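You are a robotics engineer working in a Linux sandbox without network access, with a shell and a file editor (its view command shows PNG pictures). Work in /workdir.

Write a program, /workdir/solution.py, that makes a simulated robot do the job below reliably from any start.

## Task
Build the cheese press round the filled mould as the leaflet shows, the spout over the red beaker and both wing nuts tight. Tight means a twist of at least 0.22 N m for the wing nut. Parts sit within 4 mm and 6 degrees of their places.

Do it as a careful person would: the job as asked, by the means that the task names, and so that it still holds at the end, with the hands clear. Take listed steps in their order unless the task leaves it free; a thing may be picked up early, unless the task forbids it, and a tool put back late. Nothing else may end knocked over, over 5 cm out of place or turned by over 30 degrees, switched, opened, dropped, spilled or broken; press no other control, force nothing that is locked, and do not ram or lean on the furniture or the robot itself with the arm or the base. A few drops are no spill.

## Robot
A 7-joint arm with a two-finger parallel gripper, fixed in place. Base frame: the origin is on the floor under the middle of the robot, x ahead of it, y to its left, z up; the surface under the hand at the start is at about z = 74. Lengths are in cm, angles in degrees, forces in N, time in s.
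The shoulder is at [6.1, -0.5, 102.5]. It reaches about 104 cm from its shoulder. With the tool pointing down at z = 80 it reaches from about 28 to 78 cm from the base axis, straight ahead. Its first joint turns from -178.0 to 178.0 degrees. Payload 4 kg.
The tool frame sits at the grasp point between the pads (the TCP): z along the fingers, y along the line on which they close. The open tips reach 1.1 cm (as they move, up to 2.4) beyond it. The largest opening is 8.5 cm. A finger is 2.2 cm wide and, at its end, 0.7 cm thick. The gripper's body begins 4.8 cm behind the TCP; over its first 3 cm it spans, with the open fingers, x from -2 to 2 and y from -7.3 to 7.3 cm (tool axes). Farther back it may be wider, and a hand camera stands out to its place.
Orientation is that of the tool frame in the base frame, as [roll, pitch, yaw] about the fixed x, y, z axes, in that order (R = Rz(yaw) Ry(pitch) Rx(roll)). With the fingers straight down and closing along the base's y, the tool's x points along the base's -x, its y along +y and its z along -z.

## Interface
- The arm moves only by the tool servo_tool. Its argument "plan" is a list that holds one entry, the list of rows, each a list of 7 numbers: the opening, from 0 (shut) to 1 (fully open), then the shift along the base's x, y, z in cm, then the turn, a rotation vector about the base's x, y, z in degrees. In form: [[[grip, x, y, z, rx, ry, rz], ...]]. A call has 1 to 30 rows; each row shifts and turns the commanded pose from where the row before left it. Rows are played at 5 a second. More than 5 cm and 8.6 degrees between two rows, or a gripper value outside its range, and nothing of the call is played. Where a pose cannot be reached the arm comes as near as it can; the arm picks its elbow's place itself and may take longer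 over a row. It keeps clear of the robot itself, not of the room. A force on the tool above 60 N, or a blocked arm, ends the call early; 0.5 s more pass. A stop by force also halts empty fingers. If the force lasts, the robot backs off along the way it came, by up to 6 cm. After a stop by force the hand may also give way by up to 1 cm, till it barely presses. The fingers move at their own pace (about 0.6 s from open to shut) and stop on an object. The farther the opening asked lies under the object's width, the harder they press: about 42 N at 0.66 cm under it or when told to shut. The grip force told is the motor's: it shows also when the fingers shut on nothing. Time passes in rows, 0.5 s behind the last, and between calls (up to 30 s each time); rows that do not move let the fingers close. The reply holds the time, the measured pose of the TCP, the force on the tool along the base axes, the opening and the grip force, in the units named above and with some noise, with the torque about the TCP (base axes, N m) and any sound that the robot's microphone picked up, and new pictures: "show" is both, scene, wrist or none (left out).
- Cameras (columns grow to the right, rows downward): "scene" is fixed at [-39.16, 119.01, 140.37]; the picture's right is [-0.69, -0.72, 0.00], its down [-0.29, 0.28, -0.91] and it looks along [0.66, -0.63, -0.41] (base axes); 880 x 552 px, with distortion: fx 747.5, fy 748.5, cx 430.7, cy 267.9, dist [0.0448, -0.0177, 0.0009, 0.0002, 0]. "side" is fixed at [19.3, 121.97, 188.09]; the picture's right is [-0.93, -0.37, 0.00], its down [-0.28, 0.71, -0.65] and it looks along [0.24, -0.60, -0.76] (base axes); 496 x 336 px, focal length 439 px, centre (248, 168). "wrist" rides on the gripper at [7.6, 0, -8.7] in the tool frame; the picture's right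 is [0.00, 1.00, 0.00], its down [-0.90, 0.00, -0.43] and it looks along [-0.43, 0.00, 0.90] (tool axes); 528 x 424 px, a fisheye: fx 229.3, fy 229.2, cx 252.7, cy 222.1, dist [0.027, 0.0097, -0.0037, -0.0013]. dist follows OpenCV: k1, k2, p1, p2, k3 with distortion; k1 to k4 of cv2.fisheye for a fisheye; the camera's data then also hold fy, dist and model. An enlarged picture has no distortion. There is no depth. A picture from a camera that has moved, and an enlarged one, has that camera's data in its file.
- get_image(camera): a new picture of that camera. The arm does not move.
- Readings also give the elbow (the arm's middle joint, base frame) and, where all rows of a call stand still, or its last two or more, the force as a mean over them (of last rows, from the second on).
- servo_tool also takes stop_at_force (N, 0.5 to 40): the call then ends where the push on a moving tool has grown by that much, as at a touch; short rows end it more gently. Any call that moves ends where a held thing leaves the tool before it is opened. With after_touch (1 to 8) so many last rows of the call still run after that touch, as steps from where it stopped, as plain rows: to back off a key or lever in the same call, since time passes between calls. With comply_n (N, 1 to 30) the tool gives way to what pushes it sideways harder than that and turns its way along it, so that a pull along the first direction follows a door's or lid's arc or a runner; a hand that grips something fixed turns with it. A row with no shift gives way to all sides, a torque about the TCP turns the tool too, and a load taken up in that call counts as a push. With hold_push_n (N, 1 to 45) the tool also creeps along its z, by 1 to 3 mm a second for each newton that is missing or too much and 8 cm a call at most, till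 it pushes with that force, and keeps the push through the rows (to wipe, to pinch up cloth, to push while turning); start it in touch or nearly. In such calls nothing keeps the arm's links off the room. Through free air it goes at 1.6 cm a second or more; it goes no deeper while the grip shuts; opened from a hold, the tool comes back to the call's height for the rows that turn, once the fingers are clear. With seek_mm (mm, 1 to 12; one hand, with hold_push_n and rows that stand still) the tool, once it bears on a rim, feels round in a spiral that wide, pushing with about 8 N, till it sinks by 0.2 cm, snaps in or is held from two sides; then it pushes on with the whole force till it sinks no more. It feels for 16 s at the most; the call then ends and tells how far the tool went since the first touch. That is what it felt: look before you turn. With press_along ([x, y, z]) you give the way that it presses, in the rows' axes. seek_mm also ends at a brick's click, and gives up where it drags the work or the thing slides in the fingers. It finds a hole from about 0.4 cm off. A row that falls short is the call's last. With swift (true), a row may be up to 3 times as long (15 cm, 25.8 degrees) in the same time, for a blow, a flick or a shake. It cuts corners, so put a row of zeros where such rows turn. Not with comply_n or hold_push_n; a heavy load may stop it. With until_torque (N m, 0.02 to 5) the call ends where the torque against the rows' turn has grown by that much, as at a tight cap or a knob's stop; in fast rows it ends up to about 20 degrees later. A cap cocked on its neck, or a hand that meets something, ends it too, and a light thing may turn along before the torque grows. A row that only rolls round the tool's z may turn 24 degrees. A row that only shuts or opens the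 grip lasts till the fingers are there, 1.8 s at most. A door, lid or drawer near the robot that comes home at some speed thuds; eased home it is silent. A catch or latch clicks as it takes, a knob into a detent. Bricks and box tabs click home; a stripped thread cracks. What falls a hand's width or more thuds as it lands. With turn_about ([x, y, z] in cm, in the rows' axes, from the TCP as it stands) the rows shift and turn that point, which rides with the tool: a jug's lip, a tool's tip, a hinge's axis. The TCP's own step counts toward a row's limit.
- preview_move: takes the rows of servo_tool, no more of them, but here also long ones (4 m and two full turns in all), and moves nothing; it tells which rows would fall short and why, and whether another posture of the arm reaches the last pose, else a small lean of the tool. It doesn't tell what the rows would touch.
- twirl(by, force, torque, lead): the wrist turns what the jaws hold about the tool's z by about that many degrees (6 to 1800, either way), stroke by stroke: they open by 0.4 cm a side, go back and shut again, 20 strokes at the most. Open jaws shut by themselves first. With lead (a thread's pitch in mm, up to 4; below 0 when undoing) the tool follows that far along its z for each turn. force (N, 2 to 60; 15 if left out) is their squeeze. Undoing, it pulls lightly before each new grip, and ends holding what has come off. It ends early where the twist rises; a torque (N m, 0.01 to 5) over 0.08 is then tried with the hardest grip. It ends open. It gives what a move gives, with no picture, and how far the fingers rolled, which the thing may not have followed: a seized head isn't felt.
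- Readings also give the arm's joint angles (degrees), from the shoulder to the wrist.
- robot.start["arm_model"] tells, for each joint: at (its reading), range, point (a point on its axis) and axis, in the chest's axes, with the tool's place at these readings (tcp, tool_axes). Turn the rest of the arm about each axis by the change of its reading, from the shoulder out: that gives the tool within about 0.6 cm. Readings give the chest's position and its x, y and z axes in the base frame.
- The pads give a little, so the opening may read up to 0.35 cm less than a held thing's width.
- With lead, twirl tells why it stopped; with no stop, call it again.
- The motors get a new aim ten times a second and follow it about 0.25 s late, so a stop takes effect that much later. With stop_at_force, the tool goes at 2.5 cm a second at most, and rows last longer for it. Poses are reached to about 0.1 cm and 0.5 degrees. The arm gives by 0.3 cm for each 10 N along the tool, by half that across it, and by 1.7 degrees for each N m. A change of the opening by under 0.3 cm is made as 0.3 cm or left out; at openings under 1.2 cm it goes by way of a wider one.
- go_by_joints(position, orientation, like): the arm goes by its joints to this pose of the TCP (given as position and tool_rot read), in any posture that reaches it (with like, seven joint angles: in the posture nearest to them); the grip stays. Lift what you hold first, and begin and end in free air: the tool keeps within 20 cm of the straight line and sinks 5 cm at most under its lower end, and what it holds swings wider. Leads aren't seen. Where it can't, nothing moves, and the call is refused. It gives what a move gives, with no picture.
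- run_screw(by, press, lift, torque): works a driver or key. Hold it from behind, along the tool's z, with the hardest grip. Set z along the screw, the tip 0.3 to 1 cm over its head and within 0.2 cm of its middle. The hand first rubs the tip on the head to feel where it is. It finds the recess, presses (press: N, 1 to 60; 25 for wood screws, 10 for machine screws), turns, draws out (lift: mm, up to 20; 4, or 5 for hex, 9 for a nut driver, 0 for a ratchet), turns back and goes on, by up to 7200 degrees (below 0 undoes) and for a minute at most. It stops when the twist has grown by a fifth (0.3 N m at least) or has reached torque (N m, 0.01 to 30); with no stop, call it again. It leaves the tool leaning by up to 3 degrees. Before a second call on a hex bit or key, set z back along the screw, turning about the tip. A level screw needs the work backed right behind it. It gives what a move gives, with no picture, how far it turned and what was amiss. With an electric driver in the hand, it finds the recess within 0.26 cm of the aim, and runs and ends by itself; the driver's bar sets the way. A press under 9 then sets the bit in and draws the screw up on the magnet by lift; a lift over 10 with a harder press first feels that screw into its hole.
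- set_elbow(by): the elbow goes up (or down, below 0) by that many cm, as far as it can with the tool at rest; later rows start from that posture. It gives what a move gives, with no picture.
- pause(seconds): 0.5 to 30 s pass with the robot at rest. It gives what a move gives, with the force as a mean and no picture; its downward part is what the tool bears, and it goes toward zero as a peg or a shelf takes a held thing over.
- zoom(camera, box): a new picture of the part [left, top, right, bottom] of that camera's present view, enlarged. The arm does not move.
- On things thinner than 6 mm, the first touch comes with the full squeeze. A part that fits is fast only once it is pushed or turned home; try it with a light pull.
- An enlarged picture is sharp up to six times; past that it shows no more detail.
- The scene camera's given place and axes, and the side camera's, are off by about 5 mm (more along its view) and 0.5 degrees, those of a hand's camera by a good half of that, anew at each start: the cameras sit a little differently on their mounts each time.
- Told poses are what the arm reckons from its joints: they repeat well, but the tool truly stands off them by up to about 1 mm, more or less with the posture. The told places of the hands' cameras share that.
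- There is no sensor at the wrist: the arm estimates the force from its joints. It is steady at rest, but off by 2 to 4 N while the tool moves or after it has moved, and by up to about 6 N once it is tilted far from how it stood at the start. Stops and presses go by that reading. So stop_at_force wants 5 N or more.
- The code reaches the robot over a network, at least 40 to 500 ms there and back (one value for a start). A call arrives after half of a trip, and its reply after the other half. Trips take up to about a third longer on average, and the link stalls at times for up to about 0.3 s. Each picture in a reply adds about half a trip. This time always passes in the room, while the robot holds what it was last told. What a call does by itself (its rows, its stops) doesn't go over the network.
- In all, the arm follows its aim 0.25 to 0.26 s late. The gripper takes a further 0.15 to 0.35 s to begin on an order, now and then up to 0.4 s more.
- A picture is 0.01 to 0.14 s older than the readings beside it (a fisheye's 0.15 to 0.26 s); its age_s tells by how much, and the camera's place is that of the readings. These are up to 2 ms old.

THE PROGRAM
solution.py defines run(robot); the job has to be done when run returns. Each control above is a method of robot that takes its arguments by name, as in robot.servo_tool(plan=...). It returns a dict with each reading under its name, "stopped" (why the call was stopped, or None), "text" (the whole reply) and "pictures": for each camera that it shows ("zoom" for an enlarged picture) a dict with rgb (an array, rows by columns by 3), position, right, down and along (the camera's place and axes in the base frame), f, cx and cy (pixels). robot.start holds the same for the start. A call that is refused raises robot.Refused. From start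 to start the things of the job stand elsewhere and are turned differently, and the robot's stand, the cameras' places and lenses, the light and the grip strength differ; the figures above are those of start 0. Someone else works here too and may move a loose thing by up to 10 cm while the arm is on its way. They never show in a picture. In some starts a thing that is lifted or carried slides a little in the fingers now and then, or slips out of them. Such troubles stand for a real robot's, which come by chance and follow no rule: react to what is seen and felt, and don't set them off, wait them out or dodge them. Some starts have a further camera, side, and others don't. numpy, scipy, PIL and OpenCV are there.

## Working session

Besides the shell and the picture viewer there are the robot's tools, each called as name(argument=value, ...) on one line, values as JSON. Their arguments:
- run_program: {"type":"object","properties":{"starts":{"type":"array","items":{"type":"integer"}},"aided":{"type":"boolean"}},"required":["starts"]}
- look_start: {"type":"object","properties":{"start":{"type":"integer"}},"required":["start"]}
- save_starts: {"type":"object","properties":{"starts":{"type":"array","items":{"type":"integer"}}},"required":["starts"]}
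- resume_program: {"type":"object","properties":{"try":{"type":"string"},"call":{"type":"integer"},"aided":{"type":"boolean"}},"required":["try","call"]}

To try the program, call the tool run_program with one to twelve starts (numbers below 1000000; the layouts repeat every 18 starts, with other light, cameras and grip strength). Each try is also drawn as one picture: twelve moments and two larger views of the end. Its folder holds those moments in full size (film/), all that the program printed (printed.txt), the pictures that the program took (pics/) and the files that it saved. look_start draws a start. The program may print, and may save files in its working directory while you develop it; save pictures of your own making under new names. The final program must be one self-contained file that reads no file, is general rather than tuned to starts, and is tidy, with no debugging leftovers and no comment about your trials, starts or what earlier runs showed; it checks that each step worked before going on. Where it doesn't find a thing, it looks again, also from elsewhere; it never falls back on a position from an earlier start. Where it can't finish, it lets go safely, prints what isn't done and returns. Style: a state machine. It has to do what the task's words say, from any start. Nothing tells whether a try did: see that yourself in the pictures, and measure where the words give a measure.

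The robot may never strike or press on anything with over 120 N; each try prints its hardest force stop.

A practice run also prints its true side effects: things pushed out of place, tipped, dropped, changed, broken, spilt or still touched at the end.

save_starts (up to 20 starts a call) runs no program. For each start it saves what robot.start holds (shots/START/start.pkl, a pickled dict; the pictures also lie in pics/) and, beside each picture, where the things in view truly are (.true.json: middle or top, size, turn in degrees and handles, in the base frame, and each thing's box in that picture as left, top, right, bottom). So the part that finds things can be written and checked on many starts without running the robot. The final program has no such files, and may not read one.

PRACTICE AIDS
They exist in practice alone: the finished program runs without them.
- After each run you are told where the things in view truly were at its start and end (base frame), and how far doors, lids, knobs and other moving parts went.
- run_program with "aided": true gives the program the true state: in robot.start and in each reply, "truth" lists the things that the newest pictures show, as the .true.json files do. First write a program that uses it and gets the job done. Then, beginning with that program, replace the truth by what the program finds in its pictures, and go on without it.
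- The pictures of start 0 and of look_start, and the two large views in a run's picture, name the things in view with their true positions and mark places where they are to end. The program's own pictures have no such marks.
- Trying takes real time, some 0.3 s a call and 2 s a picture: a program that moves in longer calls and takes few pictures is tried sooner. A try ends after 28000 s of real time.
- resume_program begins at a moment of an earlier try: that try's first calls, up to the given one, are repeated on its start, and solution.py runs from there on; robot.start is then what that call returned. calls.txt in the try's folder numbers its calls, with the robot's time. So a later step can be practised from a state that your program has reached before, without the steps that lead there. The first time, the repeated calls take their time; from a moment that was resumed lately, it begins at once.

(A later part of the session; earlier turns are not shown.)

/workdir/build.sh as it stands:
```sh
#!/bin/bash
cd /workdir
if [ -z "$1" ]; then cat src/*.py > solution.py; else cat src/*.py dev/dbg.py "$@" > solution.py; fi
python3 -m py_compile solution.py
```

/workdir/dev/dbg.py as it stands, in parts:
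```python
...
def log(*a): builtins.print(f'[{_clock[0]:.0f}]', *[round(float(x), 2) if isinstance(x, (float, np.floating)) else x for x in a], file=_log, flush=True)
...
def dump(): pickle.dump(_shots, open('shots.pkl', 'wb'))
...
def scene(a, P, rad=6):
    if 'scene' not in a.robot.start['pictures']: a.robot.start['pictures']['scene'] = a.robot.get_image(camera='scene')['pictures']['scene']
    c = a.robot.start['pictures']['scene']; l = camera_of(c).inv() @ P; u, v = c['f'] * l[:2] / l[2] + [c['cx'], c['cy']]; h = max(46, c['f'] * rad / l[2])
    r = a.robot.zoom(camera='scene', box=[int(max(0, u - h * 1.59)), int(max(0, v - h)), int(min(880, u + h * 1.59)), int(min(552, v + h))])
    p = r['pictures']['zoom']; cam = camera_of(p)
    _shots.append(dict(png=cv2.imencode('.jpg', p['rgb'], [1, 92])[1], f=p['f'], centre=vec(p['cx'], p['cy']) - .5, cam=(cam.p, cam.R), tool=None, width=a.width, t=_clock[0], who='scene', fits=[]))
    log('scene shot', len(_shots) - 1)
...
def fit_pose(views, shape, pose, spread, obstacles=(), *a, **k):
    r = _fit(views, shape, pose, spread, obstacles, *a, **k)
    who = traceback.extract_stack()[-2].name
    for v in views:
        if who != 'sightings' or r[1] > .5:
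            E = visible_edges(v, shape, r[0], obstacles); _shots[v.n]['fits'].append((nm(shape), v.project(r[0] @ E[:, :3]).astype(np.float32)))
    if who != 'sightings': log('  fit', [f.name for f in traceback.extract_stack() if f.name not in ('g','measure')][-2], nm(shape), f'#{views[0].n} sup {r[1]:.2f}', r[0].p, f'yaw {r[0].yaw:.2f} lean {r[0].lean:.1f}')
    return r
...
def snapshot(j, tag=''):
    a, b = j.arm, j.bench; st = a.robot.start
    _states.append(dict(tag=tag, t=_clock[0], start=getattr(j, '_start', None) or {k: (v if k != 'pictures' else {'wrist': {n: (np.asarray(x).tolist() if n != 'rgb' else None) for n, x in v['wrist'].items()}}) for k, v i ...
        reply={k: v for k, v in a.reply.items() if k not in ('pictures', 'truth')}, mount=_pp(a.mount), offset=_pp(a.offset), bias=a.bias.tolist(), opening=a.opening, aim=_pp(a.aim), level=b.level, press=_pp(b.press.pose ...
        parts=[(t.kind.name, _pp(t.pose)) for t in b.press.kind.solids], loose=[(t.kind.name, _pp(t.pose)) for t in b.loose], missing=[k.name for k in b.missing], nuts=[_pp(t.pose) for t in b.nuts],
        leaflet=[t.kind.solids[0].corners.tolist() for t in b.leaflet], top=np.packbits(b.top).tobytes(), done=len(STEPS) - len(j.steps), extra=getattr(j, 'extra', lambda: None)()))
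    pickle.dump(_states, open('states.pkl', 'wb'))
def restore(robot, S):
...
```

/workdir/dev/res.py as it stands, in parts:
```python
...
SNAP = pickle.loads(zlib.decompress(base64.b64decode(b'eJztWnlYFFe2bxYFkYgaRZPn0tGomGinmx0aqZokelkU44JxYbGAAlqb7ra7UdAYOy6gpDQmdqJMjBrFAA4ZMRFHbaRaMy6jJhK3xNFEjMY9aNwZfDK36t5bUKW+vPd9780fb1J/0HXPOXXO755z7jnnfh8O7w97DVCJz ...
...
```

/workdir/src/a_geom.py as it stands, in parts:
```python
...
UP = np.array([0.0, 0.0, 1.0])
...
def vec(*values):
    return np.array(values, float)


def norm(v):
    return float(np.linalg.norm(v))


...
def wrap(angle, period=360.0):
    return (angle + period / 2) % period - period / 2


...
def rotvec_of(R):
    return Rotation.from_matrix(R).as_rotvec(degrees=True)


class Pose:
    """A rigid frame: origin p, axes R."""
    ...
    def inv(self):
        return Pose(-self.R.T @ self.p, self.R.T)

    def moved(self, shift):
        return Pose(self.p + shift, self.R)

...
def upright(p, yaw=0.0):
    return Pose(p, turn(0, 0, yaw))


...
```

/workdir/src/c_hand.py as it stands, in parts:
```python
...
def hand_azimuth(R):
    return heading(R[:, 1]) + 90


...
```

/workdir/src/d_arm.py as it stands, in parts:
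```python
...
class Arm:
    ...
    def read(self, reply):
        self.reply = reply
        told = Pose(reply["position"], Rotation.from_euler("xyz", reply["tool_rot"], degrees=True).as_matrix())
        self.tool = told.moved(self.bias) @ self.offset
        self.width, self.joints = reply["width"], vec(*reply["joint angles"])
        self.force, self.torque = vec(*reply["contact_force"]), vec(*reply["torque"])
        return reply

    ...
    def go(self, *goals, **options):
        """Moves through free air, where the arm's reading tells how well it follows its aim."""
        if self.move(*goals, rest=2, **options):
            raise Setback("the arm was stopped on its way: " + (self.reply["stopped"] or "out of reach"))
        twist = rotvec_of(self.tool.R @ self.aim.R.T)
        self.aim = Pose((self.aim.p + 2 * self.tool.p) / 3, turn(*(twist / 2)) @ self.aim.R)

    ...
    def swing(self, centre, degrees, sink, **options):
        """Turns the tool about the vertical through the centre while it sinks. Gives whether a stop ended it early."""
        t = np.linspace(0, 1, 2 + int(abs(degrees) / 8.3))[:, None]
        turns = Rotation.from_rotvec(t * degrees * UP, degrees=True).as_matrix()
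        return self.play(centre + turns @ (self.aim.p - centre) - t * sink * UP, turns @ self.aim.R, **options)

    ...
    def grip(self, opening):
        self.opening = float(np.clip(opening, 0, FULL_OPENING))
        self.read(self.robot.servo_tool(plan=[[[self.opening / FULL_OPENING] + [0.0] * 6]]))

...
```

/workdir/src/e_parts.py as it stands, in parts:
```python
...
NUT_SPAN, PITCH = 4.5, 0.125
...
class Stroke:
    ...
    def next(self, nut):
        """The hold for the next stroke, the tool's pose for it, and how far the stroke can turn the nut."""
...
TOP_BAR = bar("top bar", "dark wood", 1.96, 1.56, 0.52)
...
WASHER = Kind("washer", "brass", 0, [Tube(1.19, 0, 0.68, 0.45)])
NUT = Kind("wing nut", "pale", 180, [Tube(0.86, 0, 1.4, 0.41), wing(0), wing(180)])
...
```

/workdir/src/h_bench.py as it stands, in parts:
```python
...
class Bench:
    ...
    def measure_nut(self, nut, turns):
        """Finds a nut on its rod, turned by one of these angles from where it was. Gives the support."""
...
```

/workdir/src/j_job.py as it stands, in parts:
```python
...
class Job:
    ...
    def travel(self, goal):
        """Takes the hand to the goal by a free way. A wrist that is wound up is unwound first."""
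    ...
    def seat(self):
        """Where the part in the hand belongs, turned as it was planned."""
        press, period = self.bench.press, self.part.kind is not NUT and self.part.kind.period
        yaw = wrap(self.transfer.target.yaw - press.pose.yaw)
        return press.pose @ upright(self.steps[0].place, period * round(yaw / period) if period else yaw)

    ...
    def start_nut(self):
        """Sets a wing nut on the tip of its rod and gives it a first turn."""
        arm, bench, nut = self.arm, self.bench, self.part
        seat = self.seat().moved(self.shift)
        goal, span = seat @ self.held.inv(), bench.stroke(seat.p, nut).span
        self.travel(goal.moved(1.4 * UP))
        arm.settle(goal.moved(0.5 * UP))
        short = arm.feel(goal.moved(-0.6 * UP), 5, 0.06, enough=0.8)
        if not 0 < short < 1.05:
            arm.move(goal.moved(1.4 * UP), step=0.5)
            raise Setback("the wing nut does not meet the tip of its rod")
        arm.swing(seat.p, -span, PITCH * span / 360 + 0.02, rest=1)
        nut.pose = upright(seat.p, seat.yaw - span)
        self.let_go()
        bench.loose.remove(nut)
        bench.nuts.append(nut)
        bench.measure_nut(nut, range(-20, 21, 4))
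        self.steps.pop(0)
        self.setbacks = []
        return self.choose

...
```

```bash
cd /workdir && cat src/g_plan.py src/h_bench.py; cat dev/dbg.py dev/resume.py dev/off.py
```

```text
# ---------------------------------------------------------------- planning

LIFT = 4.0
REGRASP_COST = 8.0


class Transfer:
    """One carry: the hold, the part's poses at both ends, and how far the hand rises over each."""

    def __init__(self, hold, start, finish):
        self.hold, self.cost, self.final = hold, hold.cost + start[0] + finish[0], True
        (self.source, self.lift), (self.target, self.entry) = start[1:], finish[1:]


def cheapest(transfers):
    return min(filter(None, transfers), key=lambda transfer: transfer.cost, default=None)


class Planner:
    """Finds holds and routes that the arm can reach and that touch none of the obstacles."""

    def __init__(self, arm, level, obstacles):
        self.arm, self.level, self.obstacles = arm, level, obstacles

    def gaps(self, centres, radii):
        """How far each sphere is from the table and the obstacles; exact up to 4 cm."""
        radii = np.broadcast_to(radii, centres.shape[:-1])
        gaps = centres[..., 2] - self.level - radii
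        low, high = (centres - radii[..., None]).min((0, 1)) - 4, (centres + radii[..., None]).max((0, 1)) + 4
        for thing in self.obstacles:
            first, last = thing.kind.bounds
            middle, half = thing.pose @ ((first + last) / 2), abs(thing.pose.R) @ (last - first) / 2
            if np.all(middle + half > low) and np.all(middle - half < high):
                near = (abs(centres - middle) - half).max(-1) < radii + 4
                gaps[near] = np.minimum(gaps[near], thing.distance(centres[near]) - radii[near])
        return gaps

    def clearance(self, points, axes, spheres):
        """For each tool pose, the least gap of the forearm and of the spheres that ride with the tool."""
        wrist, elbow, _ = self.arm.posture(points, axes)
        forearm = wrist[:, None] + vec(0.25, 0.5, 0.75)[:, None] * (elbow - wrist)[:, None]
        centres = np.hstack([points[:, None] + spheres[:, :3] @ axes.transpose(0, 2, 1), forearm])
        return self.gaps(centres, np.r_[spheres[:, 3], 6.5, 7.5, 8.5]).min(1)

    def is_free(self, pose, spheres, margin):
        return self.arm.slack_at(pose) > 0 and self.clearance(pose.p[None], pose.R[None], spheres)[0] > margin

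    # holds

    def rate(self, poses, hold, rise):
        """The cost of each of the part's poses for this hold, with the hand coming from rise above it."""
        tools = [pose @ hold.tool for pose in poses]
        points, axes = np.array([tool.p for tool in tools]), np.array([tool.R for tool in tools])
        usual, reverse = (np.minimum(self.arm.slack(points, axes, bend), self.arm.slack(points + rise * UP, axes, bend))
                          for bend in (1, -1))
        slack = np.where(usual > 0, usual, reverse)
        costs = np.full(len(poses), np.inf)
        rows = np.flatnonzero((slack > 0) & (axes[:, 2, 2] < -0.3))
        if len(rows):
            heights = np.r_[0, np.linspace(1, rise, 2 + int(rise / 2))]
            column = (points[rows, None] + heights[:, None] * UP).reshape(-1, 3)
            gaps = self.clearance(column, np.repeat(axes[rows], len(heights), 0), hand_spheres(hold.opening))
            gaps = gaps.reshape(len(rows), -1)
            _, _, _, _, twist, bend, roll = self.arm.posture(points[rows], axes[rows])[2].T
            cost = (5 * np.maximum(0, 1.1 - gaps[:, 1:].min(1)) + 0.4 * np.maximum(0, 3 - slack[rows])
                    + (roll / 130) ** 2 + (twist / 130) ** 2 + 0.08 * np.maximum(0, 30 - bend))
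            costs[rows] = np.where(gaps.min(1) > 0.05, cost, np.inf)
        return costs

    @staticmethod
    def rise(kind, pose, hold, least):
        """How far the hand has to rise from the hold till the fingers are over the part."""
        tips = (pose @ hold.tool @ hand_spheres(hold.opening)[:, :3])[:, 2].min()
        return max(least, (pose @ kind.points)[:, 2].max() - tips + 1.6)

    def ends(self, kind, poses, holds, least):
        """For each hold that works on the part at one of the poses: its cost, the best pose and the hand's rise."""
        found = {}
        for hold in holds if poses else ():
            highest = max(poses, key=lambda pose: -(pose.R @ hold.tool.R)[2, 2])
            rise = self.rise(kind, highest, hold, least)
            costs = self.rate(poses, hold, rise)
            if np.isfinite(costs.min()):
                found[hold] = (costs.min(), poses[costs.argmin()], rise)
        return found

    @staticmethod
    def join(starts, finishes):
        return cheapest(Transfer(hold, start, finishes[hold]) for hold, start in starts.items() if hold in finishes)

    def transfer(self, part, holds, finishes, spots):
        """The best way to take the part toward one of the finishes: at once, or to one of the spots for a new hold."""
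        kind = part.kind
        starts = self.ends(kind, kind.twins(part.pose), dict.fromkeys([*holds, *finishes]), LIFT)
        best = self.join(starts, finishes)
        for spot in spots if finishes else ():
            if best and best.cost < min(hold.cost for hold in finishes) + REGRASP_COST + 2:
                break
            first = self.join(starts, self.ends(kind, kind.twins(spot), starts, LIFT))
            second = first and self.join(self.ends(kind, kind.twins(spot), finishes, LIFT), finishes)
            if second:
                first.cost, first.final = first.cost + second.cost + REGRASP_COST, False
                best = cheapest([best, first])
        return best

    def stroke(self, place):
        """The best way to turn a nut that stands at this place, from there to well down the rod."""
        options = []
        for span in (180, 90):
            for tilt in (0, 8, 16, 22, 28, 34, 42):
                for middle in (0, -15, 15, -30, 30, -45, 45):
                    stroke = Stroke(self.arm.bearing(place) + middle + (span - STROKE_MARGIN) / 2, span, tilt)
                    poses = [upright(place - depth * UP, yaw) for depth in (0, 1)
                             for yaw in np.linspace(-span, STROKE_MARGIN, 9) + stroke.first - 90]
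                    cost = self.rate(poses, stroke.tips, 2).max() + tilt / 20 + (span < 180) * 3
                    options.append((cost, stroke))
        cost, stroke = min(options, key=lambda option: option[0])
        return stroke if np.isfinite(cost) else None

    # routes

    def route(self, start, goal, spheres, bend):
        """Poses by way of which the tool gets to the goal, the goal included.

        If a bend is given, the wrist keeps it all the way."""
        arm, nodes = self.arm, [start, goal]
        if arm.slack_at(goal, bend) < min(-0.5, arm.slack_at(start, bend)):
            return None
        for end in (start, goal):
            out, left = toward(arm.bearing(end.p)), toward(arm.bearing(end.p) + 90)
            nodes += [end.moved(a * out + b * left + c * UP) for c in (0, 5, 11, 19)
                      for a, b in ((0, 0), (-8, 0), (-17, 0), (8, 0), (-4, 11), (-4, -11)) if a or b or c]
        for bearing in np.linspace(arm.bearing(start.p), arm.bearing(goal.p), 3):
            for axes in arm.between(start, goal, 1e3, 70)[1]:
                nodes += [Pose(arm.shoulder * [1, 1, 0] + radius * toward(bearing) + (self.level + height) * UP, axes)
                          for radius, height in ((38, 22), (50, 22), (40, 33), (55, 33))]
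        points, axes = np.array([node.p for node in nodes]), np.array([node.R for node in nodes])
        room, slack = self.clearance(points, axes, spheres), arm.slack(points, axes, bend)
        for wanted in (3.0, 1.0):
            keep = np.r_[0, 1, 2 + np.flatnonzero((room[2:] > min(wanted, max(room[:2].min(), 1.0))) & (slack[2:] > 0.5))]
            turns = np.einsum("aij,bij->ab", axes[keep], axes[keep])
            lengths = 6 + np.hypot(np.linalg.norm(points[keep, None] - points[keep], axis=2),
                                   np.degrees(np.arccos(np.clip((turns - 1) / 2, -1, 1))) / 2.5)
            checked = set()
            for _ in range(250):
                total, before = dijkstra(lengths, indices=0, return_predecessors=True)
                if not np.isfinite(total[1]):
                    break
                way = [1]
                while way[0]:
                    way.insert(0, before[way[0]])
                for a, b in zip(way, way[1:]):
                    if (a, b) not in checked:
                        leg = arm.between(nodes[keep[a]], nodes[keep[b]], 1.5, 6, None if a else arm.roll())
                        away = np.linalg.norm(leg[0][:, None] - points[:2], axis=2)
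                        allowed = np.minimum(room[:2] - 0.15, 0.7 * room[:2]) + 0.15 * wanted * np.maximum(0, away - 6)
                        needed = np.minimum(wanted, allowed.min(1))
                        twists = np.diff(arm.posture(*leg, bend)[2][:, 4]) if bend else 0
                        if (np.any(arm.slack(*leg, bend) < min(0, *slack[:2]) - 0.01) or np.any(abs(twists) > 25)
                                or np.any(self.clearance(*leg, spheres) < needed)):
                            lengths[a, b] = 0
                            break
                        checked.add((a, b))
                else:
                    return [nodes[keep[index]] for index in way[1:]]
        return None


# ---------------------------------------------------------------- the bench

TABLE_LEVEL = 74.0
LOOSE_KINDS = [BEAKER, PAN, PLATE, MOULD, FOLLOWER, PUSHER, PRESSURE_BAR, TOP_BAR, HOLDER] + 2 * [CUP, SPRING, WASHER, NUT]
CELLS = np.dstack(np.meshgrid(np.arange(10.0, 135), np.arange(-75.0, 115)))


class Bench:
    """What stands where on the table, as far as the hand's camera has shown it."""

    def __init__(self, arm):
        self.arm, self.level = arm, TABLE_LEVEL
        self.press, self.loose, self.nuts, self.leaflet = None, [], [], []
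        self.missing = [BASE] + LOOSE_KINDS
        self.bare, self.seen = (np.zeros(CELLS.shape[:2], bool) for _ in range(2))

    def things(self, *without):
        return [thing for thing in [self.press] + self.loose + self.nuts if thing and thing not in without]

    def planner(self, *without):
        return Planner(self.arm, self.level, self.things(*without) + self.leaflet)

    def attach(self, thing, pose):
        """Makes a loose thing a part of the press."""
        self.loose.remove(thing)
        self.press.kind = Shape(self.press.kind.solids + [Thing(thing.kind, self.press.pose.inv() @ pose)])

    def mouth(self, step, eye):
        """The edges that the eye sees round the opening which takes the step's part."""
        edges = self.press.edges(eye)
        offsets = edges[:, :3] - self.press.pose @ (step.place + step.depth * UP)
        return edges[(offsets[:, 2] > -1.3) & (offsets[:, 2] < 0.3)
                     & (np.hypot(*offsets[:, :2].T) < max(5.3, step.kind.radius + 0.8))]

    def spots(self, part, rest):
        """Poses on the open table, within easy reach, where the part could be set down on this rest."""
        kind, planner = part.kind, self.planner(part)
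        inside = cv2.distanceTransform(self.top, cv2.DIST_L2, 3)
        points = np.dstack([CELLS, np.full(inside.shape, self.level)])[::2, ::2][inside[::2, ::2] > min(kind.radius, 5) + 3]
        room = np.min([thing.distance(points + 0.5 * UP) for thing in planner.obstacles], axis=0)
        merits = (np.minimum(room, kind.radius + 9) - 0.02 * np.linalg.norm(points - part.pose.p, axis=1)
                  - 0.3 * np.maximum(0, abs(np.linalg.norm((points - self.arm.shoulder)[:, :2], axis=1) - 52) - 8)
                  - 10 * np.maximum(0, min(kind.radius, 7) + 1.5 - room))
        for _ in range(5):
            point = points[merits.argmax()]
            merits[np.linalg.norm(points - point, axis=1) < 10] = -np.inf
            for yaw in range(0, (kind.period or 1) if rest is STANDING else 360, 30):
                pose = upright(point, yaw) @ rest
                outline = pose @ kind.points
                columns, rows = np.clip(np.round(outline[:, :2] - CELLS[0, 0]).astype(int), 0, np.flip(inside.shape) - 1).T
                if inside[rows, columns].min() > 1 and min(thing.distance(outline).min() for thing in planner.obstacles) > 1.0:
                    yield pose

    def transfer(self, part, step):
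        """The next carry for the part: toward its seat if it stands, and else toward standing on the table."""
        kind, planner = part.kind, self.planner(part)
        seat = self.press.pose @ Pose(step.place)
        holds, goals = kind.holds, kind.twins(seat)
        if kind is NUT:
            stroke = self.stroke(seat.p)
            holds, goals = [stroke.tips], [upright(seat.p, stroke.first - 90)]
        finishes = planner.ends(kind, goals, holds, step.depth + 1.2)
        if part.pose.lean < 45:
            return planner.transfer(part, kind.holds, finishes, self.spots(part, STANDING))
        spots = [kind.twins(spot) for spot in self.spots(part, STANDING)]
        handy = [twins for twins in spots if planner.ends(kind, twins, finishes, LIFT)]
        options = (planner.transfer(part, kind.lying_holds, planner.ends(kind, sum(some, []), kind.lying_holds, LIFT),
                                    self.spots(part, kind.lying)) for some in (handy, spots))
        transfer = next(filter(None, options), None)
        if transfer:
            transfer.cost, transfer.final = transfer.cost + 4 * REGRASP_COST, False
        return transfer

    def stroke(self, place, *without):
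        stroke = self.planner(*without).stroke(place)
        if not stroke:
            raise Setback("the hand cannot turn a nut on this rod")
        return stroke

    def close_up(self, points):
        """A picture of these points, wide enough to show what is round them."""
        return self.arm.look_at(points, max(1.5, 6 - np.ptp(points, axis=0).max() / 2))

    # the survey

    def station(self, bearing, radius):
        """A pose high over the table from which the camera looks straight down."""
        return Pose(self.arm.shoulder * [1, 1, 0] + radius * toward(bearing) + (self.level + 35) * UP,
                    hand_axes(bearing, 25))

    def forget(self):
        """Takes all loose things as missing, so that they are sought anew."""
        self.missing += [thing.kind for thing in self.loose if thing.kind is not GAUGE]
        self.loose = []

    def scan(self):
        """Looks over the table under the camera, tile by tile, for the things still missing."""
        camera = (self.arm.tool @ self.arm.mount).p
        ground = upright((*camera[:2], self.level), self.arm.bearing(camera))
        for x, y in ((-7, -16), (-7, 16), (28, -18), (28, 18)):
            view = self.arm.look_at(ground @ (vec(x, y, 0) + lattice(21, 21, 0, step=21)), 0)
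            self.map_table(view)
            self.collect(view)

    def map_table(self, view):
        points = np.dstack([CELLS, np.full(self.bare.shape, self.level)])
        shown = view.shows(points.reshape(-1, 3)).reshape(self.bare.shape)
        self.seen |= shown
        self.bare |= shown & (sample(view.colours["table"].astype(np.float32), view.project(points)) > 0.9)

    def collect(self, view):
        """Takes a closer look at whatever in the view might be one of the missing things."""
        tried = []
        for merit, guess in sightings(view, set(self.missing), self.level, self.things()):
            middle = guess.points.mean(0)
            if (merit < 0.95 or not self.missing or any(norm(middle - other) < 2 for other in tried)
                    or any(thing.distance(middle) < 0.3 for thing in self.things())):
                continue
            tried.append(middle)
            points = guess.points[guess.points[:, 2] < self.level + 8]
            close = self.close_up(np.vstack([points, 2 * guess.pose.p - points]) if guess.kind is PAN else points)
            for merit, thing in sightings(close, set(self.missing), self.level, self.things()):
                if merit > 1.25 and norm(thing.points.mean(0) - middle) < 1.5 + 0.4 * guess.kind.radius:
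                    self.add(thing, close)
                    break

    def add(self, thing, view):
        self.missing.remove(thing.kind)
        if thing.kind in (PAN, PLATE):
            pose = best_turn(view, thing.kind, thing.pose, range(0, thing.kind.period, 2), self.things())
            thing.pose = fit_pose([view], thing.kind, pose, ON_TABLE, self.things())[0]
        if thing.kind is BASE:
            pose = fit_pose([view], BASE, thing.pose, vec(0.5, 0.5, 0.5, 0.01, 0.01, 1), reaches=(0.5, 0.3, 0.2, 0.1))[0]
            self.press, self.level = Thing(Shape([Thing(BASE, STANDING)]), pose), pose.p[2]
        else:
            self.loose.append(thing)
        if thing.kind is HOLDER:
            self.loose.append(Thing(GAUGE, thing.pose.moved(0.5 * UP)))

    def outline_table(self):
        """Finds the table's outline and, as an obstacle, the large thing on it that is no part."""
        _, labels, stats, _ = cv2.connectedComponentsWithStats(cv2.erode(self.bare.astype(np.uint8), np.ones((2, 2))))
        hull = cv2.convexHull(np.argwhere(labels == 1 + stats[1:, 4].argmax())[:, ::-1])
        self.top = cv2.fillConvexPoly(np.zeros(self.bare.shape, np.uint8), hull, 1)
        points = np.dstack([CELLS, np.full(self.bare.shape, self.level + 0.5)])
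        unknown = (self.top > 0) & self.seen & ~self.bare
        for thing in self.things():
            unknown &= thing.distance(points) > 3
        count, labels, stats, _ = cv2.connectedComponentsWithStats(
            cv2.morphologyEx(unknown.astype(np.uint8), cv2.MORPH_OPEN, np.ones((5, 5))))
        self.leaflet = []
        for label in range(1, count):
            if stats[label, 4] > 150:
                hull = cv2.convexHull((CELLS[labels == label][:, None] + lattice(1, 1, step=1)).reshape(-1, 2).astype(np.float32))
                corners = cv2.approxPolyDP(hull, 0.7, True)[:, 0]
                self.leaflet.append(Thing(Shape([Prism(corners, 0, 30)]), Pose(self.level * UP)))

    # measuring

    def measure(self, thing, view, spread=ON_TABLE, within=1.2):
        """Fits the thing to the view, up to so many cm from where it was. Gives the pose and support."""
        others = self.things(thing)
        pose = best_shift([view], thing.kind, thing.pose, lattice(within, within, 0, step=0.1), 0.07, others)
        return fit_pose([view], thing.kind, pose, spread, others)

    def measure_nut(self, nut, turns):
        """Finds a nut on its rod, turned by one of these angles from where it was. Gives the support."""
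        view, others = self.close_up(nut.points), self.things(nut)
        pose = best_turn(view, NUT, nut.pose, turns, others)
        pose = best_shift([view], NUT, pose, lattice(0.3, 0.3, 0, step=0.04), 0.05, others)
        pose, support = fit_pose([view], NUT, pose, vec(0.1, 0.1, 0.1, 1.5, 1.5, 8), others,
                                 expected=upright(pose.p, pose.yaw))
        nut.pose = pose
        return support

    def measure_base(self, within=0.8):
        """Updates where the press stands from the edges of its base."""
        press = self.press
        others = self.things(press) + [Thing(part.kind, press.pose @ part.pose) for part in press.kind.solids[1:]]
        points = press.pose @ BASE.points
        view = self.close_up(points[self.arm.sees(points, self.arm.tool, others)])
        pose = best_shift([view], BASE, press.pose, lattice(within, within, 0, step=0.1), 0.07, others)
        pose, support = fit_pose([view], BASE, pose, vec(0.3, 0.3, 0.02, 0.01, 0.01, 1), others,
                                 expected=upright((*pose.p[:2], self.level), pose.yaw))
        if support < 0.35:
            raise Setback("the press is not where it was")
        press.pose = pose

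    def measure_mouth(self, step):
        """How far the opening that takes the step's part stands off its place on the base."""
        arm, others = self.arm, self.things(self.press)
        edges = self.mouth(step, (arm.tool @ arm.mount).p)
        edges = edges[arm.sees(edges[:, :3], arm.tool, others)]
        if len(edges) < 15:
            return np.zeros(3)
        view, mouth = arm.look_at(edges[:, :3], 1.5), Shape([], [edges])
        pose = best_shift([view], mouth, STANDING, lattice(step.play, step.play, 0, step=0.02), 0.03, others)
        pose, support = fit_pose([view], mouth, pose, vec(step.play, step.play, 0.01, 1e-4, 1e-4, 1e-4), others,
                                 expected=STANDING, reaches=(0.08, 0.06))
        return pose.p if support > 0.4 else np.zeros(3)




# ======================= DEV ONLY =======================
import pickle, time, builtins, traceback
np.set_printoptions(precision=2, suppress=True, linewidth=200)
_log = open('log.txt', 'w')
_shots = []
_clock = [0.0]
def log(*a): builtins.print(f'[{_clock[0]:.0f}]', *[round(float(x), 2) if isinstance(x, (float, np.floating)) else x for x in a], file=_log, flush=True)
_read = Arm.read
def read(self, reply):
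    _clock[0] = reply['clock']
    return _read(self, reply)
Arm.read = read
_zoom = Arm.zoom
def zoom(self, box):
    t0 = self.tool; v = _zoom(self, box); v.n = len(_shots)
    who = '/'.join(f.name for f in traceback.extract_stack()[-6:-1] if f.name not in ('look_at', 'run', '<module>', '<listcomp>', '_run_code','_run_module_as_main'))
    _shots.append(dict(png=cv2.imencode('.jpg', v.rgb, [1, 97, cv2.IMWRITE_JPEG_SAMPLING_FACTOR, cv2.IMWRITE_JPEG_SAMPLING_FACTOR_444])[1], f=v.f, centre=v.centre, cam=(v.camera.p, v.camera.R), tool=(v.hand[0].pose.p, v.hand[0].pose.R), width=self.width, t=_clock[0], who=who, fits=[]))
    return v
Arm.zoom = zoom
def dump(): pickle.dump(_shots, open('shots.pkl', 'wb'))
def say(a, tag=''):
    r = a.reply; log(tag, 'p', a.tool.p, 'rot', r['tool_rot'], 'q', a.joints, 'F', a.force, 'T', a.torque, 'w', a.width, r['finger_force'], r['stopped'] or '')
def scene(a, P, rad=6):
    if 'scene' not in a.robot.start['pictures']: a.robot.start['pictures']['scene'] = a.robot.get_image(camera='scene')['pictures']['scene']
    c = a.robot.start['pictures']['scene']; l = camera_of(c).inv() @ P; u, v = c['f'] * l[:2] / l[2] + [c['cx'], c['cy']]; h = max(46, c['f'] * rad / l[2])
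    r = a.robot.zoom(camera='scene', box=[int(max(0, u - h * 1.59)), int(max(0, v - h)), int(min(880, u + h * 1.59)), int(min(552, v + h))])
    p = r['pictures']['zoom']; cam = camera_of(p)
    _shots.append(dict(png=cv2.imencode('.jpg', p['rgb'], [1, 92])[1], f=p['f'], centre=vec(p['cx'], p['cy']) - .5, cam=(cam.p, cam.R), tool=None, width=a.width, t=_clock[0], who='scene', fits=[]))
    log('scene shot', len(_shots) - 1)
_fit = fit_pose
_quiet = [0]
def nm(shape): return getattr(shape, 'name', 'press' if len(shape.solids) else 'mouth')
def fit_pose(views, shape, pose, spread, obstacles=(), *a, **k):
    r = _fit(views, shape, pose, spread, obstacles, *a, **k)
    who = traceback.extract_stack()[-2].name
    for v in views:
        if who != 'sightings' or r[1] > .5:
            E = visible_edges(v, shape, r[0], obstacles); _shots[v.n]['fits'].append((nm(shape), v.project(r[0] @ E[:, :3]).astype(np.float32)))
    if who != 'sightings': log('  fit', [f.name for f in traceback.extract_stack() if f.name not in ('g','measure')][-2], nm(shape), f'#{views[0].n} sup {r[1]:.2f}', r[0].p, f'yaw {r[0].yaw:.2f} lean {r[0].lean:.1f}')
    return r
def _wrap(cls, name, before=None, after=None):
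    f = getattr(cls, name)
    def g(self, *a, **k):
        if before: before(self, *a, **k)
        r = f(self, *a, **k)
        if after: after(self, r, *a, **k)
        return r
    g.__name__ = name; setattr(cls, name, g)
_wrap(Bench, 'add', after=lambda s, r, t, v: log('  found', t.kind.name, t.pose.p, f'yaw {t.pose.yaw:.0f} lean {t.pose.lean:.0f} #{v.n}'))
_wrap(Bench, 'outline_table', after=lambda s, r: log('  leaflet', [t.kind.solids[0].corners.round().tolist() for t in s.leaflet]))
_wrap(Arm, 'feel', after=lambda s, r, g, *a, **k: log('  feel short', r, 'off mm', 10 * (s.tool.p - g.p), 'F', s.force))
_wrap(Arm, 'grip', after=lambda s, r, o: log('  grip', o, s.width, s.reply['finger_force']) if s.reply['finger_force'] > 3 else 0)
def _play(s, r, *a, **k):
    if r and "row's line" not in (s.reply['stopped'] or ''): log('  STOP', s.reply['stopped'], [x for x in s.reply['text'].split('\n') if 'reach' in x], s.joints)
    for x in s.reply['text'].split('\n'):
        if 'sound' in x or 'heard' in x or 'microph' in x: log('  SOUND', x)
_wrap(Arm, 'play', after=_play)
_wrap(Job, 'measure_held', after=lambda s, r: log('    held d', (s.held @ s.transfer.hold.tool).p, rotvec_of((s.held @ s.transfer.hold.tool).R)))
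def _tr(s):
    t = s.transfer; log('==', s.part.kind.name, f'cost {t.cost:.1f} tilt {np.degrees(np.arcsin((t.source.R @ t.hold.tool.R)[2, 0])):.0f} az {hand_azimuth(t.source.R @ t.hold.tool.R):.0f}->{hand_azimuth(t.target.R @ t.hold.tool.R):.0f}', t.hold.tool.p)
_wrap(Job, 'approach', before=_tr)
_wrap(Arm, 'calibrate_tool', after=lambda s, r, v, *a: log('  offset', len(v), 10 * s.offset.p, rotvec_of(s.offset.R), 'base', r.p, r.yaw))
_wrap(Arm, 'go', after=lambda s, r, *a, **k: log('     q', s.joints.round().astype(int), s.joints_at(s.tool, s.bend()).round().astype(int), len(a)) if 'travel' in [f.name for f in traceback.extract_stack()[-4:]] else 0)
_wrap(Arm, 'unwind', after=lambda s, r, *a: log('  REBEND', s.joints.round(), s.tool.p, s.reply['stopped']))
_init = Setback.__init__
def _sb(self, *a): log('SETBACK', *a); _init(self, *a)
Setback.__init__ = _sb
_wrap(Job, 'recover', before=lambda s: log('RECOVER', s.setbacks[-1][:150]))
_wrap(Job, 'route', after=lambda s, r, g, b=None: log('     loose route', r and len(r)) if not b else 0)
_KINDS = {k.name: k for k in LOOSE_KINDS + [BASE, GAUGE]}
_states = []
def _pp(p): return (p.p.tolist(), p.R.tolist())
def _up(p): return Pose(p[0], np.array(p[1]))
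def snapshot(j, tag=''):
    a, b = j.arm, j.bench; st = a.robot.start
    _states.append(dict(tag=tag, t=_clock[0], start=getattr(j, '_start', None) or {k: (v if k != 'pictures' else {'wrist': {n: (np.asarray(x).tolist() if n != 'rgb' else None) for n, x in v['wrist'].items()}}) for k, v in st.items() if k not in ('text', 'truth')},
        reply={k: v for k, v in a.reply.items() if k not in ('pictures', 'truth')}, mount=_pp(a.mount), offset=_pp(a.offset), bias=a.bias.tolist(), opening=a.opening, aim=_pp(a.aim), level=b.level, press=_pp(b.press.pose),
        parts=[(t.kind.name, _pp(t.pose)) for t in b.press.kind.solids], loose=[(t.kind.name, _pp(t.pose)) for t in b.loose], missing=[k.name for k in b.missing], nuts=[_pp(t.pose) for t in b.nuts],
        leaflet=[t.kind.solids[0].corners.tolist() for t in b.leaflet], top=np.packbits(b.top).tobytes(), done=len(STEPS) - len(j.steps), extra=getattr(j, 'extra', lambda: None)()))
    pickle.dump(_states, open('states.pkl', 'wb'))
def restore(robot, S):
    st = dict(S['start']); st['pictures'] = {'wrist': dict(st['pictures']['wrist'], rgb=np.zeros((424, 528, 3), np.uint8))}
    class Proxy:
        start = st
        def __getattr__(self, n): return getattr(robot, n)
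    j = Job(Proxy()); a, b = j.arm, j.bench; j._start = S['start']
    a.mount, a.offset, a.bias, a.opening = _up(S['mount']), _up(S['offset']), np.array(S['bias']), S['opening']
    a.read(S['reply']); a.aim = _up(S['aim']); b.level = S['level']
    b.press = Thing(Shape([Thing(_KINDS[n], _up(p)) for n, p in S['parts']]), _up(S['press']))
    b.loose = [Thing(_KINDS[n], _up(p)) for n, p in S['loose']]; b.missing = [_KINDS[n] for n in S['missing']]
    b.leaflet = [Thing(Shape([Prism(c, 0, 30)]), Pose(b.level * UP)) for c in S['leaflet']]
    b.top = np.unpackbits(np.frombuffer(S['top'], np.uint8))[:b.bare.size].reshape(b.bare.shape)
    b.nuts = [Thing(NUT, _up(p)) for p in S.get('nuts', [])]
    j.steps = j.steps[S['done']:]; j.calibrated = True
    return j
_wrap(Job, 'choose', before=lambda s: snapshot(s, s.steps[0].kind.name if s.steps else 'end'))
_run = run
def run(robot):
    try: _run(robot)
    except Exception: log(traceback.format_exc()[-900:])
    log('cpu', time.process_time()); dump()
# usage: resume.py RUN START [INDEX] ; writes dev/res.py (defines SNAP and a _run that goes on with choose)
import pickle,sys,glob,zlib,base64
d=glob.glob(f'/workdir/runs/{int(sys.argv[1]):03d}_start{sys.argv[2]}*')[0]; S=pickle.load(open(d+'/states.pkl','rb'))
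if len(sys.argv)<4:
    print([(i,s['tag'],round(s['t'])) for i,s in enumerate(S)]); sys.exit()
s=S[int(sys.argv[3])]
calls=[l.split() for l in open(d+'/calls.txt') if l.split() and l.split()[0].isdigit()]
n=[int(c[0]) for c in calls if float(c[1])<=s['t']+.06 and c[3]!='zoom'][-1]
print(d,s['tag'],s['t'],'call',n,calls[n-1:n+1])
open('/workdir/dev/res.py','w').write(f'''import zlib, base64
SNAP = pickle.loads(zlib.decompress(base64.b64decode({base64.b64encode(zlib.compress(pickle.dumps(s)))!r})))
def _run(robot):
    j = restore(robot, SNAP); j.start = j.choose; j.run()
''')
exec(open('/workdir/dev/lib.py').read())
import time
_d=open('/workdir/dev/dbg.py').read()
exec(_d[_d.index('_KINDS = '):_d.index("_wrap(Job, 'choose'")])
class R_: pass
def snap(s,i=0,run=None):
    ds=[d for d in sorted(glob.glob(f'/workdir/runs/{run or "*"}_start{s}')) if os.path.exists(d+'/states.pkl')]
    return pickle.load(open(ds[-1]+'/states.pkl','rb'))[i]
def offline(s,i=0,run=None): return restore(R_(),snap(s,i,run))
def tilt_of(R): return np.degrees(np.arcsin(R[2,0]))
```

```bash
cd /workdir && python3 - <<'E'
import re
p='src/h_bench.py'; s=open(p).read()
s=s.replace('''        pose, support = fit_pose([view], NUT, pose, vec(0.1, 0.1, 0.1, 1.5, 1.5, 8), others,
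                                 expected=upright(pose.p, pose.yaw))
        nut.pose = pose
        return support
''','''        pose, support = fit_pose([view], NUT, pose, vec(0.1, 0.1, 0.01, 1.5, 1.5, 8), others,
                                 expected=upright(pose.p, pose.yaw))
        return pose, support
''')
open(p,'w').write(s)
p='src/j_job.py'; s=open(p).read()
s=s.replace('''        bench.measure_nut(nut, range(-20, 21, 4))
''','''        nut.pose = bench.measure_nut(nut, range(-20, 21, 4))[0]
        nut.stroke = stroke
''').replace('''        goal, span = seat @ self.held.inv(), bench.stroke(seat.p, nut).span
''','''        goal, stroke = seat @ self.held.inv(), bench.stroke(seat.p, nut)
        span = stroke.span
''')
open(p,'w').write(s)
E
cat > dev/e8.py <<'E'
def tz(a): return float(a.torque @ a.tool.R[:, 2])
def follow_nut(b, nut, turns, centre):
    pose, sup = b.measure_nut(nut, turns); slip = wrap(pose.yaw - nut.pose.yaw, 180)
    p = (pose.p if centre else nut.pose.p) * [1, 1, 0] + (nut.pose.p[2] + PITCH * slip / 360) * UP
    off = pose.p - p
    nut.pose = upright(p, pose.yaw); return sup, slip, off, pose.lean
def bout(j, nut, turns):
    a, b = j.arm, j.bench
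    stroke = nut.stroke; hold, tool, angle = stroke.next(nut.pose); j.part = nut
    a.grip(hold.opening); j.travel(tool.moved(3.5 * UP)); follow_nut(b, nut, range(-20, 21, 4), True)
    hold, tool, angle = stroke.next(nut.pose); a.go(tool, step=1.2); done = 0; worst = 0
    while done < 360 * turns - 20:
        sup, slip, off, lean = follow_nut(b, nut, range(-12, 41, 4), not done)
        hold, tool, angle = stroke.next(nut.pose)
        if norm(tool.p - a.aim.p) > 0.05 or norm(rotvec_of(tool.R @ a.aim.R.T)) > 2: a.go(tool, step=1.2)
        a.grip(hold.width - 1); w = a.width; t0 = tz(a); az0 = hand_azimuth(a.tool.R)
        stopped = a.swing(nut.pose.p, -angle, PITCH * angle / 360, rest=3, until_torque=0.7)
        why = a.reply['stopped']; F1 = a.force; T1 = a.torque; t1 = tz(a); w1 = a.width
        turned = angle - wrap(hand_azimuth(a.tool.R) - az0 + angle)
        a.grip(hold.opening); t2 = tz(a); F2 = a.force
        log('S', 'tips' if hold is stroke.tips else 'boss', b.press.pose.inv() @ nut.pose.p, 'off', off[:2], f'ln {lean:.1f} sup {sup:.2f} slip {slip:.0f} ang {angle:.0f}/{turned:.0f} w {w} {w1} t {t0:.2f} {t1:.2f} {t2:.2f} TW {t1-t2:.2f}', 'dF', (F1 - F2).round(1), 'dT', T1 - a.torque, why or '')
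        worst = abs(t1 - t2)
        nut.pose = upright(nut.pose.p - PITCH * turned / 360 * UP, nut.pose.yaw - turned); done += angle
        hold, tool, angle = stroke.next(nut.pose); a.go(tool, degrees=14, swift=True)
        if worst > .55 or (stopped and 'left the tool' not in (why or '')): worst = 9; break
    a.go(a.aim.moved(3.5 * UP), step=1.2)
    z = (b.press.pose.inv() @ nut.pose.p)
    for t in b.press.kind.solids:
        if t.kind is WASHER and abs(t.pose.p[0] - z[0]) < 3: t.pose = Pose((*t.pose.p[:2], min(21.45, z[2] - .75)), t.pose.R)
    for t in b.press.kind.solids:
        if t.kind is TOP_BAR: t.pose = Pose((*t.pose.p[:2], min(w.pose.p[2] for w in b.press.kind.solids if w.kind is WASHER) - 1.6), t.pose.R)
    return worst
def _run(robot):
    j = restore(robot, SNAP); a, b = j.arm, j.bench
    st = j.choose
    while st: st = st()
    scene(a, b.press.pose.p + 19 * UP, 13); snapshot(j, 'started')
    for k, turns in enumerate((5, 2, 2, 2, 2, 2, 2, 2, 2)):
        W = []
        for nut in b.nuts: log('BOUT', k); W.append(bout(j, nut, turns))
        scene(a, b.press.pose.p + 19 * UP, 13); snapshot(j, f'bout{k}'); dump()
        if min(W) > .5: break
E
./build.sh dev/res.py dev/e8.py; grep -a " S " runs/019*/log.txt | head -30 | cut -c1-200
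```

```text
[744] S boss [-10.1   -0.07  22.98] lean 1.0 sup 0.72 slip -0 ang 89 w 1.8 t0 -0.07 [-0.11 -0.13] [-0.07 -0.07] TW -0.05 dF [ 5.3 -1.2  0. ] dT [ 0.01 -0.02  0.06] 
[757] S tips [-10.05  -0.08  23.01] lean 0.4 sup 0.70 slip 0 ang 90 w 4.47 t0 -0.19 [-0.03 -0.  ] [-0.04 -0.03] TW 0.02 dF [-0.2  0.1 -0.1] dT [-0.02 -0.01 -0.01] 
[770] S boss [-10.06  -0.05  23.05] lean 1.1 sup 0.79 slip 0 ang 90 w 1.8 t0 0.06 [-0.06 -0.07] [-0.13 -0.13] TW 0.06 dF [-0.2 -1.7 -0.8] dT [ 0.01 -0.11 -0.03] 
[784] S tips [-10.05  -0.05  23.09] lean 0.4 sup 0.76 slip 0 ang 90 w 4.47 t0 -0.15 [0.1  0.09] [0.03 0.03] TW 0.07 dF [-1.3 -1.6 -1.4] dT [ 0.11 -0.2   0.05] 
[799] S boss [-10.1   -0.03  23.12] lean 1.1 sup 0.75 slip -0 ang 90 w 1.8 t0 -0.05 [-0.08 -0.07] [0.   0.01] TW -0.08 dF [ 3.2 -2.6  0.7] dT [0.09 0.03 0.14] 
[811] S tips [-10.05   0.01  23.15] lean 0.2 sup 0.74 slip -0 ang 90 w 4.47 t0 -0.07 [-0.13 -0.13] [-0.07 -0.07] TW -0.06 dF [ 2.  -0.3  0.8] dT [-0.02 -0.06  0.09] 
[825] S boss [-10.02   0.01  23.15] lean 0.6 sup 0.81 slip -1 ang 89 w 1.8 t0 -0.07 [-0.06 -0.05] [-0.07 -0.07] TW 0.02 dF [ 0.   0.3 -0.5] dT [ 0.01 -0.1   0.03] 
[838] S tips [-10.05   0.03  23.17] lean 0.4 sup 0.73 slip -1 ang 89 w 4.47 t0 -0.18 [ 0. -0.] [-0.03 -0.03] TW 0.04 dF [ 0.  -0.1  0. ] dT [ 0.01 -0.03 -0.03] 
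[852] S boss [-10.08   0.03  23.18] lean 0.4 sup 0.77 slip 0 ang 90 w 0.81 t0 -0.16 [-0.1  -0.11] [0.   0.01] TW -0.12 dF [ 0.1 -1.6  3.9] dT [0.   0.08 0.11] 
[866] S boss [-10.05   0.01  23.18] lean 0.7 sup 0.77 slip 41 ang 41 w 0.64 t0 -0.27 [-0.13 -0.13] [-0.11 -0.1 ] TW -0.03 dF [-1.9  0.2  4.8] dT [-0.16  0.05 -0.06] 
[880] S boss [-10.08   0.02  23.19] lean 0.7 sup 0.79 slip 31 ang 31 w 0.72 t0 -0.08 [-0.05 -0.05] [-0.03 -0.03] TW -0.02 dF [-1.3 -1.2  4. ] dT [-0.06 -0.04  0.  ] 
[894] S boss [-10.09   0.04  23.21] lean 0.6 sup 0.74 slip 28 ang 28 w 0.67 t0 -0.10 [-0.1  -0.11] [-0.07 -0.09] TW -0.02 dF [-1.6 -1.2  4.9] dT [-0.01  0.    0.  ] 
[908] S boss [-10.1    0.02  23.22] lean 0.5 sup 0.75 slip 26 ang 26 w 0.67 t0 -0.02 [-0.17 -0.19] [-0.18 -0.18] TW 0.00 dF [-0.2 -0.3  4.1] dT [ 0.01 -0.03  0.  ] 
[923] S boss [-10.09   0.02  23.23] lean 1.0 sup 0.77 slip 23 ang 23 w 0.64 t0 -0.07 [-0.06 -0.06] [-0.05 -0.06] TW -0.01 dF [-0.7 -0.2  4.3] dT [0.   0.   0.01] 
[937] S boss [-10.1    0.03  23.24] lean 0.4 sup 0.71 slip 15 ang 15 w 0.75 t0 -0.01 [ 0.02 -0.01] [-0.02 -0.02] TW 0.03 dF [-1.5 -0.4  3.5] dT [ 0.12 -0.09  0.05] 
[952] S boss [-10.1    0.05  23.25] lean 1.0 sup 0.76 slip 15 ang 15 w 0.67 t0 -0.10 [-0.07 -0.06] [-0.06 -0.05] TW -0.01 dF [-2.1  0.1  5. ] dT [0.06 0.   0.06] 
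[966] S boss [-10.12   0.01  23.27] lean 0.2 sup 0.74 slip 13 ang 13 w 0.72 t0 -0.03 [-0.1  -0.08] [-0.07 -0.07] TW -0.02 dF [-0.5 -0.7  4.5] dT [-0.02 -0.06  0.05] 
[980] S boss [-10.14   0.06  23.29] lean 0.3 sup 0.76 slip 13 ang 13 w 0.64 t0 -0.15 [-0.18 -0.19] [-0.19 -0.2 ] TW 0.01 dF [-1.1  0.1  4.6] dT [-0.04 -0.07 -0.01] 
[994] S boss [-10.16   0.05  23.28] lean 0.8 sup 0.76 slip 14 ang 14 w 0.81 t0 -0.05 [-0.02 -0.02] [-0.05 -0.05] TW 0.03 dF [-2.2  1.4  3.1] dT [-0.11 -0.19 -0.02] 
[1008] S boss [-10.13   0.03  23.29] lean 0.3 sup 0.74 slip 13 ang 13 w 0.75 t0 -0.09 [-0.08 -0.08] [-0.09 -0.08] TW 0.00 dF [-0.6 -0.6  4. ] dT [-0.02 -0.05  0.02] 
[1021] S boss [-10.16   0.07  23.3 ] lean 0.3 sup 0.75 slip 13 ang 13 w 0.75 t0 -0.09 [-0.07 -0.07] [-0.08 -0.07] TW 0.00 dF [-1.  -0.4  4.2] dT [-0.03 -0.03 -0.01] 
[1035] S boss [-10.17   0.03  23.3 ] lean 0.2 sup 0.75 slip 12 ang 12 w 0.64 t0 -0.14 [-0.07 -0.06] [-0.11 -0.13] TW 0.05 dF [-1.9  0.5  3. ] dT [-0.04 -0.17 -0.02] 
[1049] S boss [-10.18   0.08  23.31] lean 0.3 sup 0.74 slip 12 ang 12 w 0.67 t0 -0.08 [-0.04 -0.03] [-0.08 -0.06] TW 0.04 dF [-3.1 -0.9  3. ] dT [ 0.08 -0.24  0.11] 
[1064] S tips [-10.14   0.03  23.31] lean 1.5 sup 0.75 slip 12 ang 102 w 4.47 t0 -0.13 [0.04 0.06] [-0.04 -0.03] TW 0.09 dF [-1.5 -1.5 -2. ] dT [ 0.14 -0.09  0.02] 
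[1078] S boss [-10.18   0.07  23.27] lean 0.8 sup 0.81 slip 1 ang 91 w 0.64 t0 -0.12 [-0.1  -0.09] [-0.05 -0.04] TW -0.05 dF [-0.6 -1.5  2.2] dT [ 0.09 -0.13  0.17] 
[1091] S tips [-10.17   0.08  23.24] lean 0.5 sup 0.50 slip -4 ang 86 w 3.51 t0 -0.08 [-0.16 -0.17] [-0.18 -0.18] TW 0.01 dF [ 0.1 -0.1  0. ] dT [0.03 0.   0.  ] 
[1106] S boss [-10.13   0.07  23.19] lean 1.1 sup 0.50 slip 6 ang 96 w 0.72 t0 -0.10 [-0.03 -0.03] [-0.01 -0.  ] TW -0.03 dF [-0.9 -0.9  4.8] dT [-0.06  0.06 -0.02] 
[1120] S boss [-10.15   0.05  23.18] lean 0.7 sup 0.72 slip 18 ang 18 w 0.75 t0 -0.07 [ 0.01 -0.  ] [-0.    0.02] TW -0.00 dF [-0.9 -0.2  4.4] dT [-0.08 -0.03 -0.02] 
[1133] S boss [-10.17   0.08  23.19] lean 0.7 sup 0.77 slip 18 ang 18 w 0.64 t0 0.03 [0.09 0.09] [0.08 0.07] TW 0.01 dF [ 0.5 -0.7  4.4] dT [ 0.02  0.04 -0.02] 
[1148] S boss [-10.14   0.07  23.21] lean 0.5 sup 0.78 slip 17 ang 17 w 0.61 t0 -0.16 [-0.14 -0.14] [-0.15 -0.16] TW 0.01 dF [-0.4  0.1  4.9] dT [-0.01  0.01 -0.03] 
```

resume_program(try="014_start2", call=373)

```text
start 2: the program ran to its end; ended at 4458 s after 2117 calls; force stops 0; side effects: none; picture: runs/020_start2/film.png
truly, at the start (base frame, cm): cheese press base middle [68.6, 19.6, 85.6], turned -173.0 degrees; whey beaker middle [67.9, 67.8, 75.8], turned 55.0 degrees; whey pan middle [72.5, 50.1, 75.1], turned -64.0 degrees; draining plate middle [48.8, 64.2, 76.1], turned -135.0 degrees; filled cheese mould middle [49.9, 43.3, 77.3], turned -32.0 degrees; cheese follower middle [88.3, -12.4, 75.8], turned 0.0 degrees; pusher block middle [48.1, 6.9, 75.7], turned 90.0 degrees; pressure bar middle [59.8, 0.4, 74.9], turned 0.0 degrees; top bar middle [59.0, -5.5, 74.8], turned -1.0 degrees; gauge rod middle [58.5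, -17.8, 79.4], turned -93.0 degrees; spring cup middle [72.8, -29.2, 74.6], turned 165.0 degrees; press spring middle [41.1, -5.0, 75.8], turned -86.0 degrees; thick washer middle [57.5, -11.6, 74.4], turned -42.0 degrees; spring cup middle [77.2, -12.7, 74.6], turned 158.0 degrees; press spring middle [48.3, -13.3, 75.8], turned -48.0 degrees; thick washer middle [50.2, -21.3, 74.4], turned 138.0 degrees
truly, at the end (base frame, cm): cheese press base middle [69.4, 18.6, 85.6], turned -178.0 degrees; whey beaker middle [69.2, 27.0, 76.7], turned -65.0 degrees; whey pan middle [69.5, 16.6, 79.4], turned -176.0 degrees; draining plate middle [69.5, 14.9, 80.7], turned -178.0 degrees; filled cheese mould middle [69.5, 15.0, 82.6], turned -60.0 degrees; cheese follower middle [69.5, 15.0, 85.3], turned 46.0 degrees; pusher block middle [69.5, 15.0, 86.4], turned 5.0 degrees; pressure bar middle [69.6, 15.0, 89.0], turned 2.0 degrees; top bar middle [69.6, 15.0, 94.6], turned 2.0 degrees; gauge rod middle [58.5, -17.8, 79.4], turned -93.0 degrees; spring cup middle [79.5, 15.3, 90.5], turned 171.0 degrees; press spring middle [59.6, 14.6, 92.0], turned 29.0 degrees; thick washer middle [79.6, 15.3, 95.7], turned 27.0 degrees; spring cup middle [59.6, 14.6, 90.5], turned -168.0 degrees; press spring middle [79.5, 15.4, 92.0], turned 50.0 degrees; thick washer middle [59.5, 14.6, 95.8], turned 112.0 degrees
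```

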